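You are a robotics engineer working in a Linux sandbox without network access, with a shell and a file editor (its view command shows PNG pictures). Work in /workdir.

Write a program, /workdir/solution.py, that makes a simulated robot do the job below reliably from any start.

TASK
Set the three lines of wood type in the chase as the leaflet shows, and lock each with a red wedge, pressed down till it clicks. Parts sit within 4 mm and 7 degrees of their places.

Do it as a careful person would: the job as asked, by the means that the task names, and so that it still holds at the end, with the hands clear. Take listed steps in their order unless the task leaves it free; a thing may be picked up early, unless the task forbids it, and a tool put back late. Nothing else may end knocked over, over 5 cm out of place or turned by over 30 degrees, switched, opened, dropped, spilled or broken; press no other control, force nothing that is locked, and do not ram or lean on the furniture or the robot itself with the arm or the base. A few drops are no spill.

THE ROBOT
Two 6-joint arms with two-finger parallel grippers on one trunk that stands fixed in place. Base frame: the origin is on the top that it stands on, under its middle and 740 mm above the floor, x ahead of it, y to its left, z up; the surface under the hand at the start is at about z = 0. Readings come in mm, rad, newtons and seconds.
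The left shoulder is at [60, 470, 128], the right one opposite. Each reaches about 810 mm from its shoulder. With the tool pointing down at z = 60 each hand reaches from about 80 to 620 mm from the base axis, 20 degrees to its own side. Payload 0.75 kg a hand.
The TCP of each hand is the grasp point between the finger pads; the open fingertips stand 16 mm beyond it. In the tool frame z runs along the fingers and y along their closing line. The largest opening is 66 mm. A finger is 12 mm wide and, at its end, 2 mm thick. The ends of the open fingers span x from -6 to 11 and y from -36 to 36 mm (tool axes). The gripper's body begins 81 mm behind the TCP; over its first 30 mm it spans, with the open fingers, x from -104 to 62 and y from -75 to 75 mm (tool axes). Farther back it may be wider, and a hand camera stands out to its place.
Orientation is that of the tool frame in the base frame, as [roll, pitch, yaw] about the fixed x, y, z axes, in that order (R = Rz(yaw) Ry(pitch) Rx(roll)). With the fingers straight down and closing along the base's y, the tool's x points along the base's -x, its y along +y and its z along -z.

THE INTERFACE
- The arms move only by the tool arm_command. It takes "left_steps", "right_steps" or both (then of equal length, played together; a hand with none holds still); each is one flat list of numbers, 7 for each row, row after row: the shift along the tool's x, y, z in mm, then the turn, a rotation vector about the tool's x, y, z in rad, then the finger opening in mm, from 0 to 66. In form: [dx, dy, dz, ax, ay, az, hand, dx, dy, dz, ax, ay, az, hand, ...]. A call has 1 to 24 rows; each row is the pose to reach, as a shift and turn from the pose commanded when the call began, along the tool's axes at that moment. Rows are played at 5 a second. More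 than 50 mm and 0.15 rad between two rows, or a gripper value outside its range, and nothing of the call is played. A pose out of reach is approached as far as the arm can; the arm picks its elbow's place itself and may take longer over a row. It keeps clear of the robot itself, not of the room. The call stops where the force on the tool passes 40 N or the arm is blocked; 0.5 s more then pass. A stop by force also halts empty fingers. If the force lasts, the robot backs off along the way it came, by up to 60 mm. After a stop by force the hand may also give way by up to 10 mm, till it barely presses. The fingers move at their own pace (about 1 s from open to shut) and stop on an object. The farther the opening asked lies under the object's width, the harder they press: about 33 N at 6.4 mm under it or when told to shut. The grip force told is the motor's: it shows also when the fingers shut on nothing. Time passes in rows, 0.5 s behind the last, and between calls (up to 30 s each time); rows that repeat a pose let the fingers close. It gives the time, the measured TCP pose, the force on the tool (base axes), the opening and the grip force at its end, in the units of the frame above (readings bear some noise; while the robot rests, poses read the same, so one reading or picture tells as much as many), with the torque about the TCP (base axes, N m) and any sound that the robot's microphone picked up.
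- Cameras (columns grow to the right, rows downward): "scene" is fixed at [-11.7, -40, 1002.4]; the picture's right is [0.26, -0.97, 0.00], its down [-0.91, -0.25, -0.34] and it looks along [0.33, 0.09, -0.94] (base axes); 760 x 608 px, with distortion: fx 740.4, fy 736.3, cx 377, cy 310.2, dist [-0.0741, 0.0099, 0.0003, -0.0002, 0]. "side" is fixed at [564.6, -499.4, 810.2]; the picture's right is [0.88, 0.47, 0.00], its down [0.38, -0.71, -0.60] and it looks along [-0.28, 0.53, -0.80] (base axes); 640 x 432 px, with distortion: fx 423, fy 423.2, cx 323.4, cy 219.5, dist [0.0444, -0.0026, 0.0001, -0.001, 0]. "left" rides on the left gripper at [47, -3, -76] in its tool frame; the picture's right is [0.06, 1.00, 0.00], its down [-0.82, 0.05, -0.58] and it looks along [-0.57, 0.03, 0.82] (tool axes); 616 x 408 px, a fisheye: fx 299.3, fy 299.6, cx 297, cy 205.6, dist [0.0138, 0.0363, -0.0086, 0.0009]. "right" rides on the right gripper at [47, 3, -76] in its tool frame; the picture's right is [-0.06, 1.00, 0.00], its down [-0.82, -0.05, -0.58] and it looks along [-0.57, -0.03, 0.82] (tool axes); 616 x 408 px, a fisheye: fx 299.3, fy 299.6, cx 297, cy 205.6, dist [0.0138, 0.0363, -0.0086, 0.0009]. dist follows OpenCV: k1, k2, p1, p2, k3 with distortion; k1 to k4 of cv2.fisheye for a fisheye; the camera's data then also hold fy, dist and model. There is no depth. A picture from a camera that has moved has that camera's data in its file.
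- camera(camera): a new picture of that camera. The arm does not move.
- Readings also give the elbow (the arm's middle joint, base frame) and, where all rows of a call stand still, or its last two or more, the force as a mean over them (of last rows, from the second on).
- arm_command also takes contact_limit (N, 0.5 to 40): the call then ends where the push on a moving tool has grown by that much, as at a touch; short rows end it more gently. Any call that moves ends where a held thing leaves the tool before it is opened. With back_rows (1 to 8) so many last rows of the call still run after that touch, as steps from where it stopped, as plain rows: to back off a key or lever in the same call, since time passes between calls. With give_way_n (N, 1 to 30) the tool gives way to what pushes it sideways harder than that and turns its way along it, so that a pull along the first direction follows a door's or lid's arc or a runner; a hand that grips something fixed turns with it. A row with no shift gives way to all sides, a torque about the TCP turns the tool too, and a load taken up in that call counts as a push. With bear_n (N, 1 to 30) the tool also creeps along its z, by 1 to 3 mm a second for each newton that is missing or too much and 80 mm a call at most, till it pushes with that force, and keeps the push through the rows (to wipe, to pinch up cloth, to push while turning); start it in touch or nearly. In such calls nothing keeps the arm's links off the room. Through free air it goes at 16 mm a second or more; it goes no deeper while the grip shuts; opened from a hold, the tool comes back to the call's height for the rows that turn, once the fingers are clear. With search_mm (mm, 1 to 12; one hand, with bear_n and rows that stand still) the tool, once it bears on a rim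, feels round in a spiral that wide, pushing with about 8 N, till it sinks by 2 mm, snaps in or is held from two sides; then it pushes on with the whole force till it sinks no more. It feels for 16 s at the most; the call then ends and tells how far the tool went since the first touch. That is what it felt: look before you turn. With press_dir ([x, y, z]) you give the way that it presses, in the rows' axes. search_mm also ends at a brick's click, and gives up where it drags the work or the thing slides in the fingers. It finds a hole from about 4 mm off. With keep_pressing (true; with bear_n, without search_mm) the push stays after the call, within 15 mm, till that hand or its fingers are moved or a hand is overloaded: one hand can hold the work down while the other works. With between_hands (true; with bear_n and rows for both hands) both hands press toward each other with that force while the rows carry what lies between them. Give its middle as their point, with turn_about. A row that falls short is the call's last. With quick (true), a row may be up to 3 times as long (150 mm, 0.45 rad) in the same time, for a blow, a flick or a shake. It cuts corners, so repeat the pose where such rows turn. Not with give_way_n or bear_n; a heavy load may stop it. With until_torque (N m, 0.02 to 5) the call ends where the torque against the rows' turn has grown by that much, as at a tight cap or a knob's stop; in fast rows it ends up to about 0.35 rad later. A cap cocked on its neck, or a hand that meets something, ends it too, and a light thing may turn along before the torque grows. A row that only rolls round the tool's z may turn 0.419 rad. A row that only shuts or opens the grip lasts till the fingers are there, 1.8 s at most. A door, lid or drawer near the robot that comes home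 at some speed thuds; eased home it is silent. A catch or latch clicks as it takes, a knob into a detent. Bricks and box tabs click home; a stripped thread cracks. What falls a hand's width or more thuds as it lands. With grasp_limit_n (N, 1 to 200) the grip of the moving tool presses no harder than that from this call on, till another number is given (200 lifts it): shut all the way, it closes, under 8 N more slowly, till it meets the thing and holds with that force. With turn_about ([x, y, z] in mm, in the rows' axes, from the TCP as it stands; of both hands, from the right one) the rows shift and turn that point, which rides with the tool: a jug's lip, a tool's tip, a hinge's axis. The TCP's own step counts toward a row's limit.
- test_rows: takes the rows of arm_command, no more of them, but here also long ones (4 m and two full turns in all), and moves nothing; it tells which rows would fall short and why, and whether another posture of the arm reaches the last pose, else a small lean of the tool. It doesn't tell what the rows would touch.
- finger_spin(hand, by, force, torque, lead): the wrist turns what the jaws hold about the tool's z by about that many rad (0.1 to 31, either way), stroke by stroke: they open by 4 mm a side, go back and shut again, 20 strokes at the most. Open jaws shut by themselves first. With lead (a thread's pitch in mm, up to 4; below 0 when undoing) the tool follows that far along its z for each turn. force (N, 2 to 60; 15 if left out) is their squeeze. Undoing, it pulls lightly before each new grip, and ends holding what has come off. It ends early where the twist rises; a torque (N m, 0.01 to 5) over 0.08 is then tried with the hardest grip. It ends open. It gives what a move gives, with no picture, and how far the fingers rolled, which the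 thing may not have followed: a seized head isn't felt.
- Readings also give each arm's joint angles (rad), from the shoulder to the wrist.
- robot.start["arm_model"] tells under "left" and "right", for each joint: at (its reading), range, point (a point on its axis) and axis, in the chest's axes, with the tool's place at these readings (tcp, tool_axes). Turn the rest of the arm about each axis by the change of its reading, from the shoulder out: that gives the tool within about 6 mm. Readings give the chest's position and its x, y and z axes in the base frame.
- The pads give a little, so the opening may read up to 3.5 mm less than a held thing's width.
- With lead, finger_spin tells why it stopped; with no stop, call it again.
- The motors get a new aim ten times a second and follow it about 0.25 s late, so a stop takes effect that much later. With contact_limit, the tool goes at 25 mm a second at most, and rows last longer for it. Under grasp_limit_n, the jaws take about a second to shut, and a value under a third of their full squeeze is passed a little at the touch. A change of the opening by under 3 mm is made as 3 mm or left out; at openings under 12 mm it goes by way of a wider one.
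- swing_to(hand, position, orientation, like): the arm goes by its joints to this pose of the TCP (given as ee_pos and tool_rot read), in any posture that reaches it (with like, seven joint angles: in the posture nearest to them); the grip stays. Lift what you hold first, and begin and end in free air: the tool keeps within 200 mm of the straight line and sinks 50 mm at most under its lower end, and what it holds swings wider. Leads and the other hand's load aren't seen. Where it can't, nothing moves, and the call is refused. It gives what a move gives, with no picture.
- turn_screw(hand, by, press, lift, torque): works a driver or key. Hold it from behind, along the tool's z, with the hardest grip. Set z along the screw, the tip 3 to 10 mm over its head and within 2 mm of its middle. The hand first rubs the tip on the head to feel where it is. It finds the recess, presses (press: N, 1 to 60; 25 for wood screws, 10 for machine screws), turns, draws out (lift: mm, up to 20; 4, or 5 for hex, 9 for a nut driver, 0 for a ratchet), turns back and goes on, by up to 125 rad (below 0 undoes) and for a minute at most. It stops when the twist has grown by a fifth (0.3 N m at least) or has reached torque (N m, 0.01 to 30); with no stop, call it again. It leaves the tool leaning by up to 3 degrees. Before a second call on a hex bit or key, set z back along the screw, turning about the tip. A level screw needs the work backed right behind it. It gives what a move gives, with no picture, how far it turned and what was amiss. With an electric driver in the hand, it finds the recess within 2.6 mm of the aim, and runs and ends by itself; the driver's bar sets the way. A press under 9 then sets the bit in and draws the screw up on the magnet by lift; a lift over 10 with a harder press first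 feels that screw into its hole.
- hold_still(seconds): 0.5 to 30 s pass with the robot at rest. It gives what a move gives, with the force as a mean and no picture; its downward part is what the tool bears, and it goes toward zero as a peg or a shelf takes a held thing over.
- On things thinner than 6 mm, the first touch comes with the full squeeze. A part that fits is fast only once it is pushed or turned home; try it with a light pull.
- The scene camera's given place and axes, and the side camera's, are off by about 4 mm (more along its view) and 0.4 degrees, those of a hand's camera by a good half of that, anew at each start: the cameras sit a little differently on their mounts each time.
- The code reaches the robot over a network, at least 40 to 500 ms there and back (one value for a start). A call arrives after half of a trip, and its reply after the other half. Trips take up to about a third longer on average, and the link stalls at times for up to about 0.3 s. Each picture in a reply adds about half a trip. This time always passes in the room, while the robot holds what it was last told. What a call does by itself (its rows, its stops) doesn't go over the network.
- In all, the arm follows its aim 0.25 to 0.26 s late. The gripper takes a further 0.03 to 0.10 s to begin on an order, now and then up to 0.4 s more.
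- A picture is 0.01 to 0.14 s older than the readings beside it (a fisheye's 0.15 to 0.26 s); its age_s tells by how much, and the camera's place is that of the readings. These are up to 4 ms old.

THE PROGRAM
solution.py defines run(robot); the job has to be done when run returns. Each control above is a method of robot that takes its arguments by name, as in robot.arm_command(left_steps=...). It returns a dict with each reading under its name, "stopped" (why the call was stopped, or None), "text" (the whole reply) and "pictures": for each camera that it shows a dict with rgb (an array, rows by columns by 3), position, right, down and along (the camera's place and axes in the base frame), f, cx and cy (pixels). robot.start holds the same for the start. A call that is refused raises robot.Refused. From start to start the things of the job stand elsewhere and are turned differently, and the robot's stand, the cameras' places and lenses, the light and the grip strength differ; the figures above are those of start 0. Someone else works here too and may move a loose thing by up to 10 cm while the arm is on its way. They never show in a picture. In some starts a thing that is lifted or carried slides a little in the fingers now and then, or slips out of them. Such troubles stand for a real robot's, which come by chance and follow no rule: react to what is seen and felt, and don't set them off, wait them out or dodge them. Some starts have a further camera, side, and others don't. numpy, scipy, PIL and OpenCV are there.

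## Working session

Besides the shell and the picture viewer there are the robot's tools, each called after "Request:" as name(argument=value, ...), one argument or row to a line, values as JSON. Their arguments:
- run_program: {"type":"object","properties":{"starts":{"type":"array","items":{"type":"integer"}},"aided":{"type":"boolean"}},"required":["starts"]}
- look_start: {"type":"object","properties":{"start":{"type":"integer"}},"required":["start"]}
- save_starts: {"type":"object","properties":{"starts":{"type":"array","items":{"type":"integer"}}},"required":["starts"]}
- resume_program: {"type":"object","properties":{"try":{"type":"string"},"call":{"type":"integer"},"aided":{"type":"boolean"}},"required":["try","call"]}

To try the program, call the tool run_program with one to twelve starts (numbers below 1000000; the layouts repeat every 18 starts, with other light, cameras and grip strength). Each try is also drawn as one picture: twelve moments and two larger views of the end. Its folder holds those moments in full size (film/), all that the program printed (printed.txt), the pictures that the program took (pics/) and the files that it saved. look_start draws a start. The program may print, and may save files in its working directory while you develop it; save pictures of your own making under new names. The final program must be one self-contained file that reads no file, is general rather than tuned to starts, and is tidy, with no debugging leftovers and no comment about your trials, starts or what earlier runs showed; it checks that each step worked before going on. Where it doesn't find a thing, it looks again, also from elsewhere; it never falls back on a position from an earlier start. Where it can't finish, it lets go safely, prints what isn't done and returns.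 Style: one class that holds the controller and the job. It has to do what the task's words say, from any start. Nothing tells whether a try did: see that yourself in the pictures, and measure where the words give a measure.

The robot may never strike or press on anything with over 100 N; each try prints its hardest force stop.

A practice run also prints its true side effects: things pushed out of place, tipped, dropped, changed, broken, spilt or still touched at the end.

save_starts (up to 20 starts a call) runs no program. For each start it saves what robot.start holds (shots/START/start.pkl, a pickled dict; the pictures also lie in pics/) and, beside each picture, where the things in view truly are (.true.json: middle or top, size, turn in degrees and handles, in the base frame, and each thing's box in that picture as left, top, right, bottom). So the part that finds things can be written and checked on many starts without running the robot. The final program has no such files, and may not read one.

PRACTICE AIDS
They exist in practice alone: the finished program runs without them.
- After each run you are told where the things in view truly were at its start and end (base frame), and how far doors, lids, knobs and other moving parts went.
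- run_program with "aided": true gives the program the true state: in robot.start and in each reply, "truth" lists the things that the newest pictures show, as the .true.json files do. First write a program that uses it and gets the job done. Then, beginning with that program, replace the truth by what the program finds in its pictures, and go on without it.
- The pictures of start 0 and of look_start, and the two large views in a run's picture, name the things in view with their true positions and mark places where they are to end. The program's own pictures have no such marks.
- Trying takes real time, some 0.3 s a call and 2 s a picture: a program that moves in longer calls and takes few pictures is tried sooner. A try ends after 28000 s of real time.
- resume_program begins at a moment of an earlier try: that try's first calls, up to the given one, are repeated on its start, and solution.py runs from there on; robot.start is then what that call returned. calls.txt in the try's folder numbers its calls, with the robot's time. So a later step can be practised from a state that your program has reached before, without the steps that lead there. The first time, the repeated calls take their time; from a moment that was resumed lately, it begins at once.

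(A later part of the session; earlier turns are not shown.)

```bash
cd /workdir; ls; wc -l parts/*.py src.py; ls runs | tail -20
```

```text
__pycache__
ba0.py
ba1.py
cal.py
chase0.py
chase1.py
ck.py
dbg.py
devlib.py
ed.py
f0.py
f1.py
fake.py
fr.py
fr2.py
fr3.py
gd.py
gd2.py
gl.py
gl2.py
gl3.py
glyph.py
ident.py
ident2.py
kin.py
mk.sh
mont.py
ov.py
parts
pics
pics.py
plot.py
pnp.py
replay.py
res.sh
runs
shots
show.sh
solution.py
src.py
start0
t1.py
t10.py
t11.py
t12.py
t13.py
t14.py
t15.py
t16.py
t17.py
t2.py
t3.py
t4.py
t5.py
t6.py
t7.py
t8.py
t9.py
tmp
tr.sh
vis.py
w0.py
w1.py
w2.py
w3.py
w4.py
   547 parts/a_head.py
  1103 parts/b_class.py
    97 parts/z_dev.py
  1650 src.py
  3397 total
013_start108
013_start109
013_start112
013_start113
014_start114
014_start115
014_start116
014_start118
014_start119
014_start120
015_start117
015_start121
015_start122
015_start123
015_start124
015_start125
015_start126
015_start127
015_start130
015_start131
```

```bash
cd /workdir; cat parts/a_head.py
```

```text
"""Sets three lines of wood type in a chase and locks each line with a wedge.

One Kalman filter holds the errors of the arms and cameras and the pose of every part. Each picture
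updates it from the letter faces, the chase's edges, the wedges' outlines and the fingertips.
Lengths are in mm, angles in rad, and poses are 4 x 4 matrices.
"""
import itertools
from types import SimpleNamespace as Record

import cv2
import numpy as np
from numpy.linalg import inv, norm
from scipy.linalg import block_diag
from scipy.ndimage import gaussian_filter1d
from scipy.optimize import least_squares
from scipy.spatial.transform import Rotation

X, Y, Z = 0, 1, 2
EYE = np.eye(4)

# The leaflet: each line from the closed end of its channel to the red end.
LINES = (("T", "E", "A", "R", "leaf"), ("flower", "G", "L", "U", "E"), ("C", "R", "E", "A", "T", "E"))
GLYPHS = ("T", "E", "A", "R", "G", "L", "U", "C", "F", "P", "leaf", "flower")
FACE, RELIEF = 10.75, 1.5       # the raised letter: its mean height over the block's middle, and its depth
WEDGE = (16.0, 29.5, 20.5)
WEDGE_TIP, WEDGE_TAPER = 9.1, 7.6

# The chase. Its x axis points from the red end to the closed end.
PITCH, HALF_WIDTH, HALF_LENGTH, FLOOR, WALL, RED_FROM = 49.3, 15.74, 75.08, 5.0, 14.0, -59.1
OUTER, OUTER_TOP, CHAMFER = (87.0, 77.0), 12.0, (1.6, 2.0)
BOARD = 6.0                     # thickness of the boards that the parts lie on
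SKYLINE = 30.0                  # height of the tallest part
LEAFLET_FOOT, LEAFLET_SLOPE, LEAFLET_HALF = 500.0, 0.72, 330.0

# The robot.
UPPER_ARM, FOREARM, HAND = 305.94, 300.0, 200.0
JOINT_LOW = np.array([-1.31, -1.45, 0.33, -2.7, 0.35, -2.8])
JOINT_HIGH = np.array([1.31, 1.33, 2.75, 2.7, 2.1, 2.8])
TIP, PAD, WIDE = 16.0, 3.0, 66.0
TIP_CORNERS = np.array([[-2.0, 0, TIP], [8.0, 0, TIP]])
BODY_LOW, BODY_HIGH = np.array([-104.0, -75, -160]), np.array([62.0, 75, -81])
BODY_CORNERS = np.array(list(itertools.product(*zip(BODY_LOW, BODY_HIGH)))
                        + list(itertools.product((-45, 45), (-45, 45), (-240,))))

# Colour contrasts on which edges are looked for.
BRIGHT_FLOOR, OUTSIDE, RED_FLOOR, RED_TINT, RED_AMOUNT, NOT_FINGER = range(6)


# ---------------------------------------------------------------------------------------- geometry

def pose(turn, place):
    result = np.eye(4)
    result[:3, :3], result[:3, 3] = turn, place
    return result


def shift(x, y, z):
    return pose(EYE[:3, :3], (x, y, z))


def spin(axis, angle):
    i, j = (axis + 1) % 3, (axis + 2) % 3
    result = np.eye(4)
    result[i, i] = result[j, j] = np.cos(angle)
    result[j, i], result[i, j] = np.sin(angle), -np.sin(angle)
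    return result


def flat(x, y, z, yaw):
    return shift(x, y, z) @ spin(Z, yaw)


def nudge(twist):
    """The pose for a shift and a rotation vector."""
    return pose(cv2.Rodrigues(np.array(twist[3:], float))[0], twist[:3])


def twist_of(frame):
    return np.r_[frame[:3, 3], Rotation.from_matrix(frame[:3, :3]).as_rotvec()]


def apply(frame, points):
    return np.asarray(points, float) @ frame[:3, :3].T + frame[:3, 3]


def adjoint(frame):
    result = np.zeros((6, 6))
    result[:3, :3] = result[3:, 3:] = frame[:3, :3]
    result[:3, 3:] = np.cross(frame[:3, 3], frame[:3, :3].T).T
    return result


def unit(vectors):
    return vectors / (norm(vectors, axis=-1, keepdims=True) + 1e-12)


def raised(frame, height):
    return shift(0, 0, height) @ frame


def heading(frame):
    """The yaw of a part, taken from its y axis, which stays level when the part is rolled over."""
    return np.arctan2(-frame[X, Y], frame[Y, Y])


def size_of(kind):
    return np.array(WEDGE if kind == "wedge" else (22.0 if len(kind) == 1 else 44.0, 30.0, 23.0))


def corners_of(kind):
    if kind != "wedge":
        return np.array(list(itertools.product((-0.5, 0.5), repeat=3))) * size_of(kind)
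    thick, long, high = np.array(WEDGE) / 2
    profile = ((thick, high), (thick, WEDGE_TAPER - high), (WEDGE_TIP / 2, -high))
    return np.array([(side * x, y, z) for side in (-1, 1) for y in (-long, long) for x, z in profile])


def underside(kind, frame):
    return apply(frame, corners_of(kind))[:, Z].min()


def resting(kind, frame, level):
    """The pose moved up or down till the part stands on that level."""
    return raised(frame, level - underside(kind, frame))


# ---------------------------------------------------------------------------------------- the arms

def forward(q):
    """The tool's pose from the shoulder."""
    wrist = spin(Z, q[0]) @ spin(Y, q[1]) @ shift(0, 0, UPPER_ARM) @ spin(Y, q[2]) @ shift(0, 0, FOREARM)
    return wrist @ spin(Z, q[3]) @ spin(Y, q[4]) @ spin(Z, q[5]) @ shift(0, 0, HAND)


def inverse(tool, least_bend=0.0):
    """The joint angles for a pose; one that is too far is approached with the elbow at least_bend."""
    x, y, z = tool[:3, 3] - HAND * tool[:3, Z]
    cosine = (x * x + y * y + z * z - UPPER_ARM ** 2 - FOREARM ** 2) / (2 * UPPER_ARM * FOREARM)
    bend = max(np.arccos(np.clip(cosine, -1, 1)), least_bend)
    swing = np.arctan2(y, x)
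    lift = np.arctan2(np.hypot(x, y), z) - np.arctan2(FOREARM * np.sin(bend), UPPER_ARM + FOREARM * np.cos(bend))
    rest = (spin(Z, swing) @ spin(Y, lift + bend)).T @ tool
    return np.array([swing, lift, bend, np.arctan2(rest[1, 2], rest[0, 2]),
                     np.arccos(np.clip(rest[2, 2], -1, 1)), np.arctan2(rest[2, 1], -rest[2, 0])])


def levers(q):
    """How far the upper arm, the forearm and the hand each stand out sideways, in metres."""
    return np.array([UPPER_ARM * np.sin(q[1]), FOREARM * np.sin(q[1] + q[2]),
                     HAND * np.sin(q[1] + q[2] + q[4]) * np.cos(q[3])]) / 1000


def joint_errors(q):
    """The matrix that maps 6 offsets, 6 gains and 3 sags under gravity to the joints' true errors."""
    sag = np.zeros((6, 3))
    sag[[4, 2, 1], [0, 1, 2]] = np.cumsum(levers(q)[::-1] * (2.9, 15.7, 26.5))
    return np.c_[np.eye(6), np.diag(q - (0, 0.6, 1.1, 0, 1.4, 0)), sag]


def friction(q):
    """Middle and half width of the band in which a joint's command lies without moving the joint."""
    upper, fore, hand = levers(q)
    load = upper + 0.45 * fore - 0.3
    return (np.array([0, -4.5 - 47 * load, 7.5 - 42.6 * fore, 0, -4.7 * hand, 0]) / 1000,
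            np.array([2.6, max(19 + 40 * load, 8), 7.1, 1.9, 2.8, 3.1]) / 1000)


def hand_depth(points, opening):
    """How deep points in the tool frame lie in the fingers or the gripper's body; below 0 outside."""
    x, y, back = points[:, X], abs(points[:, Y]) - opening / 2, TIP - points[:, Z]
    finger = np.min([back, 100 - back, y, 1.8 + 0.45 * back - y, x + 2 + 0.37 * back, 8 + 0.2 * back - x], axis=0)
    return np.maximum(finger, np.minimum(points - BODY_LOW, BODY_HIGH - points).min(axis=1))


def room_depth(tool):
    """How far the gripper's body reaches into the table, the leaflet, the mast or what lies at the sides."""
    x, y, z = apply(tool, BODY_CORNERS).T
    table = np.where(abs(y) > 450, 45, BOARD + 6) - z
    leaflet = np.minimum((x - LEAFLET_FOOT - LEAFLET_SLOPE * z) * 0.8, LEAFLET_HALF - abs(y))
    mast = apply(inv(tool), [(0, 0, height) for height in range(0, 420, 30)])
    beside_mast = norm(mast - np.clip(mast, BODY_LOW - (0, 0, 80), BODY_HIGH + (0, 0, 40)), axis=1)
    return max(table.max(), leaflet.max(), 60 - beside_mast.min())


# ---------------------------------------------------------------------------------------- pictures

def make_view(picture):
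    image = np.asarray(picture["rgb"], np.float32)
    focal, centre = np.array([picture["f"], picture.get("fy", picture["f"])]), (picture["cx"], picture["cy"])
    axes = Rotation.from_matrix(np.array([picture["right"], picture["down"], picture["along"]]).T)
    red, green, blue = np.moveaxis(image, -1, 0)
    view = Record(image=image, wood=0.65 * np.log(red + 10) + 2 * (red - blue) / (red + blue + 20),
                  focal=focal, centre=np.array(centre),
                  dist=np.array(picture.get("dist", np.zeros(5)), float), fisheye=picture.get("model") == "fisheye",
                  stated=pose(axes.as_matrix(), picture["position"]), blind=np.zeros(image.shape[:2], np.uint8))
    if view.fisheye:
        rows, columns = np.indices(view.blind.shape)
        view.blind[np.hypot(columns - centre[0], rows - centre[1]) > 1.1 * focal[0]] = 1
    return view


def project(view, frame, points):
    """The pixels of points that are given in a frame whose pose is seen from the camera."""
    points, k = apply(frame, points), view.dist
    if view.fisheye:
        radius = np.hypot(points[..., 0], points[..., 1]) + 1e-9
        angle = np.minimum(np.arctan2(radius, points[..., 2]), 1.5)
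        bent = angle * np.polyval([k[3], k[2], k[1], k[0], 1], angle ** 2)
        return points[..., :2] * (bent / radius)[..., None] * view.focal + view.centre
    x, y = points[..., 0] / points[..., 2], points[..., 1] / points[..., 2]
    square = x * x + y * y
    gain = np.polyval([k[4], k[1], k[0], 1], square)
    return np.stack([x * gain + 2 * k[2] * x * y + k[3] * (square + 2 * x * x),
                     y * gain + k[2] * (square + 2 * y * y) + 2 * k[3] * x * y], -1) * view.focal + view.centre


def unproject(view, camera, pixels, height):
    """The points at that height which the pixels show."""
    lens = np.array([[view.focal[0], 0, view.centre[0]], [0, view.focal[1], view.centre[1]], [0, 0, 1]])
    undistort = cv2.fisheye.undistortPoints if view.fisheye else cv2.undistortPoints
    rays = undistort(np.array(pixels, float).reshape(-1, 1, 2), lens, view.dist)[:, 0]
    rays = np.c_[rays, np.ones(len(rays))] @ camera[:3, :3].T
    return camera[:3, 3] + rays * ((height - camera[Z, 3]) / np.minimum(rays[:, Z], -1e-3))[:, None]


def sample(image, pixels):
    grid = pixels.reshape(len(pixels), -1, 2).astype(np.float32)
    values = cv2.remap(image, grid, None, cv2.INTER_LINEAR, borderMode=cv2.BORDER_REPLICATE)
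    return values.reshape(pixels.shape[:-1] + image.shape[2:])


def is_blind(view, pixels):
    grid = pixels.reshape(len(pixels), -1, 2).astype(np.float32)
    return cv2.remap(view.blind, grid, None, cv2.INTER_NEAREST, borderValue=1).reshape(pixels.shape[:-1]) > 0


def raster(width, height, density):
    """Points of a rectangle in the xy plane, row by row, as in a picture taken from above."""
    x, y = np.meshgrid((np.arange(round(width * density)) + 0.5) / density - width / 2,
                       height / 2 - (np.arange(round(height * density)) + 0.5) / density)
    return np.stack([x, y, 0 * x], -1)


def pixels_per_mm(view, frame):
    pixels = project(view, frame, [(0, 0, 0), (1, 0, 0), (0, 1, 0)])
    return np.sqrt(abs(np.linalg.det(pixels[1:] - pixels[0])))


def contrasts(colours):
    red, green, blue = np.moveaxis(colours, -1, 0)
    total = red + green + blue
    return np.stack([0.3 * green + 0.7 * blue, 1.8 * green - 0.8 * red, red - green,
                     200 * (red - 2 * green + blue) / (total + 20), red - 2 * green + blue, 40 * np.log(total + 30)])


def find_edges(view, frame, edges, reach):
    """Looks across each model edge for a rise in its contrast. Gives which were found, where, and normals."""
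    points, along, rising, contrast = edges[:, :3], edges[:, 3:6], edges[:, 6:9], edges[:, 9].astype(int)
    pixels = project(view, frame, points)
    tangents = unit(project(view, frame, points + along) - pixels)
    normals = tangents[:, ::-1] * (1, -1)
    normals *= np.sign(((project(view, frame, points + rising) - pixels) * normals).sum(1))[:, None]
    steps = np.arange(-reach - 2, reach + 2.1, 0.5)
    across = pixels[:, None] + steps[:, None] * normals[:, None]
    strips = across[:, None] + np.arange(-2, 3)[:, None, None] * tangents[:, None, None]
    rows = np.arange(len(edges))
    all_slopes = 2 * gaussian_filter1d(contrasts(sample(view.image, strips).mean(1)), 1.5, axis=2, order=1)
    slopes = all_slopes[contrast, rows]
    best = slopes[:, 4:-4].argmax(1) + 4
    if contrast[0] == RED_TINT:     # the tint picks the edge, but is biased to its darker side
        slopes = all_slopes[RED_AMOUNT]
        best = np.where(abs(steps - steps[best, None]) <= 1.5, slopes, -np.inf).argmax(1)
    before, peak, after = (slopes[rows, best + step] for step in (-1, 0, 1))
    offsets = steps[best] + 0.25 * (before - after) / np.minimum(before - 2 * peak + after, -1e-6)
    found = (peak >= before) & (peak >= after) & (peak > 2.5)
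    found &= (contrast == NOT_FINGER) | ~is_blind(view, across).any(1)
    return found, pixels + offsets[:, None] * normals, normals


def edge_rows(start, end, count, rising, contrast):
    start, end = np.array(start, float), np.array(end, float)
    return [np.r_[start + (end - start) * share, unit(end - start), rising, contrast]
            for share in (np.arange(count) + 0.5) / count]


def chase_edges(eye):
    """The chase's edges that show steeply enough from a point in its frame."""
    def rim(axis, at, side, top):
        profile = ((at, FLOOR), (at, top - CHAMFER[1]), (at + side * CHAMFER[0], top))
        return min(profile, key=lambda p: side * (p[0] - eye[axis]) / (eye[Z] - p[1]))

    rows = []
    for line, side in itertools.product((-1, 0, 1), (-1, 1)):
        middle = line * PITCH
        y, z = rim(Y, middle + side * HALF_WIDTH, side, OUTER_TOP if line == side else WALL)
        rows += edge_rows((-55, y, z), (68, y, z), 20, (0, -side, 0), BRIGHT_FLOOR)
        x, z = rim(X, side * HALF_LENGTH, side, OUTER_TOP)
        rows += edge_rows((x, middle - 10, z), (x, middle + 10, z), 6, (-side, 0, 0),
                          BRIGHT_FLOOR if side > 0 else RED_FLOOR)
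        rows += edge_rows((RED_FROM, middle, FLOOR), (RED_FROM, middle + side * 10, FLOOR), 3, (1, 0, 0), BRIGHT_FLOOR)
    for side in (-1, 1):
        x, y = side * np.array(OUTER)
        z = 0 if side * eye[Y] > OUTER[Y] else OUTER_TOP
        rows += edge_rows((-82, y, z), (82, y, z), 21, (0, side, 0), OUTSIDE)
        z = 0 if side * eye[X] > OUTER[X] else OUTER_TOP
        rows += edge_rows((x, -72, z), (x, 72, z), 21, (side, 0, 0), OUTSIDE)
    rows = np.array(rows)
    return rows[unit(eye - rows[:, :3])[:, Z] > 0.55]


def finger_edges(opening):
    rows = []
    for side in (-1, 1):
        def at(x, y, z):
            return x, side * (opening / 2 + y), z
        rows += edge_rows(at(-0.5, -0.05, TIP), at(6.5, -0.05, TIP), 4, (0, -side, 0), NOT_FINGER)
        rows += edge_rows(at(-2.7, 0.17, 13.8), at(-15.09, 3.63, -20), 8, (0, -side, 0), NOT_FINGER)
        rows += edge_rows(at(8.2, 2.33, 14.8), at(11.9, 10.7, -4), 8, (1, 0, 0), NOT_FINGER)
    return np.array(rows)


def mask_fingers(view, tool, opening):
    outline = np.array([(8, 0, TIP), (8, 1.8, TIP), (18, 24.5, -35), (20, 140, -35), (-90, 140, -70),
                        (-90, 14, -70), (-33, 8.5, -70), (-2, 0, TIP), (8, 0, TIP)]) + (0, opening / 2, 0)
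    outline = np.concatenate([np.linspace(a, b, 8) for a, b in zip(outline, outline[1:])])
    mask = np.zeros_like(view.blind)
    for side in (-1, 1):
        cv2.fillPoly(mask, [project(view, tool, outline * (1, side, 1)).round().astype(np.int32)], 1)
    view.blind |= cv2.dilate(mask, np.ones((5, 5), np.uint8))


def silhouette(view, frame, corners):
    """The corners that bound a convex part in the picture, in turn, and their pixels."""
    pixels = project(view, frame, corners)
    order = cv2.convexHull(pixels.astype(np.float32), returnPoints=False)[:, 0]
    return corners[order], pixels[order]


def wedge_edges(view, frame):
    corners, pixels = silhouette(view, frame, corners_of("wedge"))
    rows = []
    for i in range(len(corners)):
        start, end = corners[i - 1], corners[i]
        length = norm(pixels[i] - pixels[i - 1])
        if length > 8:
            trim = (end - start) * 2 / length
            rows += edge_rows(start + trim, end - trim, int(length / 6), -unit(start + end), RED_TINT)
    return np.array(rows).reshape(-1, 10)


def red_outlines(view):
    """The outlines of the red patches in a picture, without the pixels next to the fingers or the border."""
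    colours = cv2.GaussianBlur(view.image, (0, 0), 0.7)
    red, green, blue = np.moveaxis(colours, -1, 0)
    core = (red > 1.9 * green) & (red > 45) & (green - blue < 0.15 * red)
    mask = ((contrasts(colours)[RED_TINT] > 32) & (view.blind == 0)).astype(np.uint8)
    mask = cv2.morphologyEx(mask, cv2.MORPH_OPEN, np.ones((3, 3), np.uint8))
    near_blind = cv2.dilate(view.blind, np.ones((5, 5), np.uint8), borderValue=1) > 0
    outlines = []
    for contour in cv2.findContours(mask, cv2.RETR_EXTERNAL, cv2.CHAIN_APPROX_NONE)[0]:
        inside = cv2.drawContours(np.zeros_like(mask), [contour], 0, 1, -1) > 0
        pixels = contour[:, 0]
        free = ~near_blind[pixels[:, 1], pixels[:, 0]]
        if inside.sum() > 60 and core[inside].mean() > 0.4 and free.mean() > 0.8:
            outlines.append(Record(pixels=pixels[free][::2].astype(float), area=inside.sum(),
                                   middle=np.argwhere(inside).mean(0)[::-1]))
    return outlines


def outline_misfit(view, frame, pixels):
    """How far each pixel lies outside the silhouette of a wedge."""
    hull = silhouette(view, frame, corners_of("wedge"))[1]
    normals = unit(hull - np.roll(hull, 1, 0))[:, ::-1] * (1, -1)
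    return ((pixels[:, None] - hull) * normals).sum(2).max(1) + 0.5


def shading_misfit(view, frame):
    """How much the light changes across the long faces of a wedge, where the model has no crease."""
    profile, eye, total = corners_of("wedge")[[0, 1, 2, 8, 7, 6]] * (1, 0, 1), inv(frame)[:3, 3], 0
    for start, end in zip(profile, np.roll(profile, 1, 0)):
        along = unit(end - start)
        if np.cross(along, (0, 1, 0)) @ unit(eye - start) > 0.45:
            points = np.linspace(start + 2.2 * along, end - 2.2 * along, 10)[:, None]
            colours = sample(view.image, project(view, frame, points + np.linspace((0, -10, 0), (0, 10, 0), 12)))
            total += np.ptp(np.log(colours.sum(2).mean(1) + 20))
    return total


def fit_wedge(sightings, middle, yaw):
    """Tries each way that a wedge can rest against its pictures. Gives misfit and pose, the best first."""
    def misfit(values, rest):
        frame = flat(*values[:4]) @ rest
        slips = values[4:].reshape(-1, 2)
        parts = [outline_misfit(view, inv(camera) @ frame, pixels + slip)
                 for (view, camera, pixels), slip in zip(sightings, slips)]
        return np.concatenate(parts + [slips.ravel(), [(values[2] - BOARD / 2) / 2]])

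    fits = []
    for turn, roll in ((0, 0), (0, 1), (2, 1), (0, 2), (1, 0), (1, 1), (3, 1)):
        rest = resting("wedge", spin(Y, roll * np.pi / 2), 0)
        start = np.r_[middle[:2], BOARD / 2, yaw + turn * np.pi / 2, np.zeros(2 * len(sightings))]
        fit = least_squares(misfit, start, args=(rest,), loss="soft_l1", x_scale="jac", max_nfev=10)
        frame = flat(*fit.x[:4]) @ rest
        shading = np.mean([shading_misfit(view, inv(camera) @ frame) for view, camera, _ in sightings])
        fits.append((fit.cost / len(fit.fun) + 0.7 * shading, frame))
    return sorted(fits, key=lambda fit: fit[0])


def draw_glyph(kind, density=8):
    """The raised face of a block, seen from above and so mirrored, as 1 on 0."""
    def arc(x, y, rx, ry, start, end):
        angles = np.radians(np.linspace(start, end, 24))
        return list(zip(x + rx * np.cos(angles), y + ry * np.sin(angles)))

    def fill(points, value=1):
        pixels = np.array(points) * (density, -density) + np.array(image.shape[::-1]) / 2 - 0.5
        cv2.fillPoly(image, [(pixels * 16).round().astype(np.int32)], value, 8, 4)

    def stroke(points, width, value=1):
        points = np.array(points, float)
        side = unit(np.gradient(points, axis=0))[:, ::-1] * (width / 2, -width / 2)
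        fill(np.r_[points + side, (points - side)[::-1]], value)

    image = np.zeros((30 * density, int(size_of(kind)[X]) * density), np.uint8)
    stem, bar = [(6, -12), (6, 12)], [(-5.5, 0), (8, 0)]
    head, foot = [(-8, 10), (8, 10)], [(-8, -10), (8, -10)]
    bowl = [(8, 10)] + arc(-0.5, 4.5, 5.5, 5.5, 90, 270) + [(8, -1)]
    letters = {"T": [head, [(0, -12), (0, 12)]], "E": [stem, head, bar, foot], "F": [stem, head, bar],
               "L": [stem, foot], "P": [stem, bowl], "R": [stem, bowl, [(-0.5, -1), (-6, -12)]],
               "A": [[(-6, -12), (-0.5, 12)], [(6, -12), (0.5, 12)], [(-4, -4.5), (4, -4.5)]],
               "U": [[(-6, 12)] + arc(0, -4, 6, 6, 180, 360) + [(6, 12)]], "C": [arc(0, 0, 6.3, 10, 145, -145)],
               "G": [arc(0, 0, 6.3, 10, 145, -175), [(-8.2, -1.5), (0.6, -1.5)]]}
    if kind == "leaf":
        share = np.linspace(0, 0.999, 40)
        rim = np.c_[33 * share - 19.3, 10.2 * np.sin(np.pi * share ** 1.15) ** 0.72]
        fill(np.r_[rim, rim[::-1] * (1, -1)])
        stroke([(13, 0), (19, 0)], 2)
    elif kind == "flower":
        for x in (-10, 10):
            for angle in np.arange(6) * np.pi / 3:
                fill(arc(x + 5.6 * np.sin(angle), 5.6 * np.cos(angle), 3.3, 3.3, 0, 360))
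            fill(arc(x, 0, 5, 5, 0, 360))
            fill(arc(x, 0, 2.4, 2.4, 0, 360), 0)
    else:
        for points in letters[kind]:
            stroke(points, 4.2)
    return image.astype(np.float32)


def glyph_template(kind, density, blur, parallax=(0, 0)):
    """How dark a face looks; parallax is how far its top seems shifted, which bares the letter's walls."""
    face = FACES[kind]
    layers = [cv2.warpAffine(face, np.float32([[1, 0, 8 * share * parallax[X]], [0, 1, -8 * share * parallax[Y]]]),
                             face.shape[::-1]) for share in (1, 0, -1)]
    dark = 1.3 * np.max(layers, axis=0) - 0.3 * layers[0]
    return cv2.resize(cv2.GaussianBlur(dark, (0, 0), 8 * blur), None, fx=density / 8, fy=density / 8,
                      interpolation=cv2.INTER_AREA)


FACES = {kind: draw_glyph(kind) for kind in GLYPHS}
COARSE_FACES = {kind: -glyph_template(kind, 1, 0.7)[1:-1, 1:-1] for kind in GLYPHS}


def search_glyphs(view, face, kinds, reach, angles):
    """Matches the faces of these kinds round a pose. Gives score, kind and pose of each, the best first."""
    span = int(max(size_of(kind)[X] for kind in kinds))
    grid = raster(span - 2 + 2 * reach, 28 + 2 * reach, 1)
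    best = {kind: (-1.0, kind, face) for kind in kinds}
    for angle in angles:
        turned = face @ spin(Z, angle)
        patch = sample(view.wood, project(view, turned, grid))
        for kind in kinds:
            trim = (span - int(size_of(kind)[X])) // 2
            scores = cv2.matchTemplate(patch[:, trim:patch.shape[1] - trim], COARSE_FACES[kind], cv2.TM_CCOEFF_NORMED)
            _, score, _, (column, row) = cv2.minMaxLoc(scores)
            if score > best[kind][0]:
                best[kind] = score, kind, turned @ shift(column - reach, reach - row, 0)
    return sorted(best.values(), key=lambda match: -match[0])


def align_glyph(view, face, kind):
    """Warps a face onto the picture. Gives the score, four marks on it, their pixels and their weights."""
    width = size_of(kind)[X]
    grid = raster(width, 30, 2)
    eye, scale = inv(face)[:3, 3], pixels_per_mm(view, face)
    parallax = -RELIEF / 2 * eye[:2] / eye[Z]
    used = (abs(grid[..., :2] + parallax) < (width / 2 - 1, 14)).all(-1)
    open_view = used & ~is_blind(view, project(view, face, grid))
    used = open_view if open_view.sum() > 0.7 * used.sum() else used
    template = glyph_template(kind, 2, np.hypot(1 / scale, 0.3), parallax)
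    dy, dx = np.gradient(template, -0.5, 0.5)
    dxx, dyy = np.gradient(dx, 0.5, axis=1)[used], np.gradient(dy, -0.5, axis=0)[used]
    grid, ink, dx, dy = grid[used], template[used], dx[used], dy[used]
    x, y = grid[:, X], grid[:, Y]
    shading = np.c_[0 * x + 1, x, y, x * x, x * y, y * y]
    basis = np.c_[dx, dx * x, dx * y, dy, dy * x, dy * y, ink, ink * x, ink * y, dxx, dyy, np.hypot(dx, dy), shading]
    solver = inv(basis.T @ basis + np.diag(np.r_[0, 100, 100, 0, 100, 100, np.zeros(12)])) @ basis.T
    warped = face.copy()
    for _ in range(6):
        seen = sample(view.wood, project(view, warped, grid))
        weights = solver @ seen
        contrast = max(-weights[6], 0.05)
        step = np.clip(weights[:6] / contrast, *np.outer((-1, 1), (1.5, 0.08, 0.08) * 2)).reshape(2, 3)
        warped[:, [3, X, Y]] += warped[:, :2] @ step
    stretch = np.linalg.svd((inv(face) @ warped)[:2, :2], compute_uv=False)
    evened = np.c_[seen, ink] - shading[:, :3] @ np.linalg.lstsq(shading[:, :3], np.c_[seen, ink], rcond=None)[0]
    score = -np.corrcoef(evened.T)[0, 1] if abs(stretch - 1).max() < 0.22 and contrast > 0.2 else 0.0
    marks = np.array([(8.0, 0, 0), (-8, 0, 0), (0, 8, 0), (0, -8, 0)])
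    pixels = project(view, warped, marks)
    to_plane = inv(np.c_[pixels[0] - pixels[1], pixels[2] - pixels[3]] / 16)
    to_warp = np.einsum("im,ak->aimk", np.linalg.pinv(np.c_[np.ones(4), marks[:, :2]]), to_plane).reshape(6, 8)
    noise = np.std(seen - basis @ weights) / contrast * np.hypot(5, 6 / scale) + 0.05
    spread = noise ** 2 * (solver @ solver.T)[:6, :6] + np.diag(np.square((0.15, 0.04, 0.01, 0.15, 0.01, 0.04)))
    return Record(score=score, points=marks + (0, 0, FACE), pixels=pixels,
                  weights=inv(np.linalg.cholesky(spread)) @ to_warp)


def dark_spots(view, plane, width):
    """Places in a plane where something dark lies on wood."""
    grid = raster(width, width, 0.5)
    pixels = project(view, plane, grid)
    colours = sample(view.image, pixels)
    ground = cv2.morphologyEx(colours, cv2.MORPH_CLOSE, np.ones((11, 11), np.uint8))
    wood = (colours[..., 0] > 1.05 * colours[..., 1]) & (colours[..., 0] > 1.25 * colours[..., 2])
    dark = (colours[..., 0] < 0.65 * ground[..., 0]) & ~is_blind(view, pixels)
    ink, around = (cv2.GaussianBlur(mask.astype(np.float32), (0, 0), 3) for mask in (dark, wood & ~dark))
    peaks = (ink == cv2.dilate(ink, np.ones((7, 7), np.uint8))) & (ink > 0.18) & (around > 0.06)
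    return grid[peaks][np.argsort(-ink[peaks])]


def search_chase(view, plane, reach, angles):
    """Matches the chase's pattern of red and brown round a pose. Gives the score and the pose."""
    x, y, _ = np.moveaxis(raster(168, 148, 0.25), -1, 0)
    channel = abs((y + PITCH / 2) % PITCH - PITCH / 2) < HALF_WIDTH
    inside = (abs(x) < HALF_LENGTH) & (abs(y) < PITCH + HALF_WIDTH)
    pattern = cv2.GaussianBlur(np.float32(inside * np.where(channel, x < RED_FROM, 0.45)), (0, 0), 0.7)
    red, green, blue = np.moveaxis(cv2.GaussianBlur(view.image, (0, 0), 1.5), -1, 0)
    redness = (red - green) / (red + green + blue + 30) * (view.blind == 0)
    grid, best = raster(168 + 2 * reach, 148 + 2 * reach, 0.25), (-1.0, plane)
    for angle in angles:
        turned = plane @ spin(Z, angle)
        scores = cv2.matchTemplate(sample(redness, project(view, turned, grid)), pattern, cv2.TM_CCOEFF_NORMED)
        _, score, _, (column, row) = cv2.minMaxLoc(scores)
        if score > best[0]:
            best = score, turned @ shift(4 * column - reach, reach - 4 * row, 0)
    return best
```

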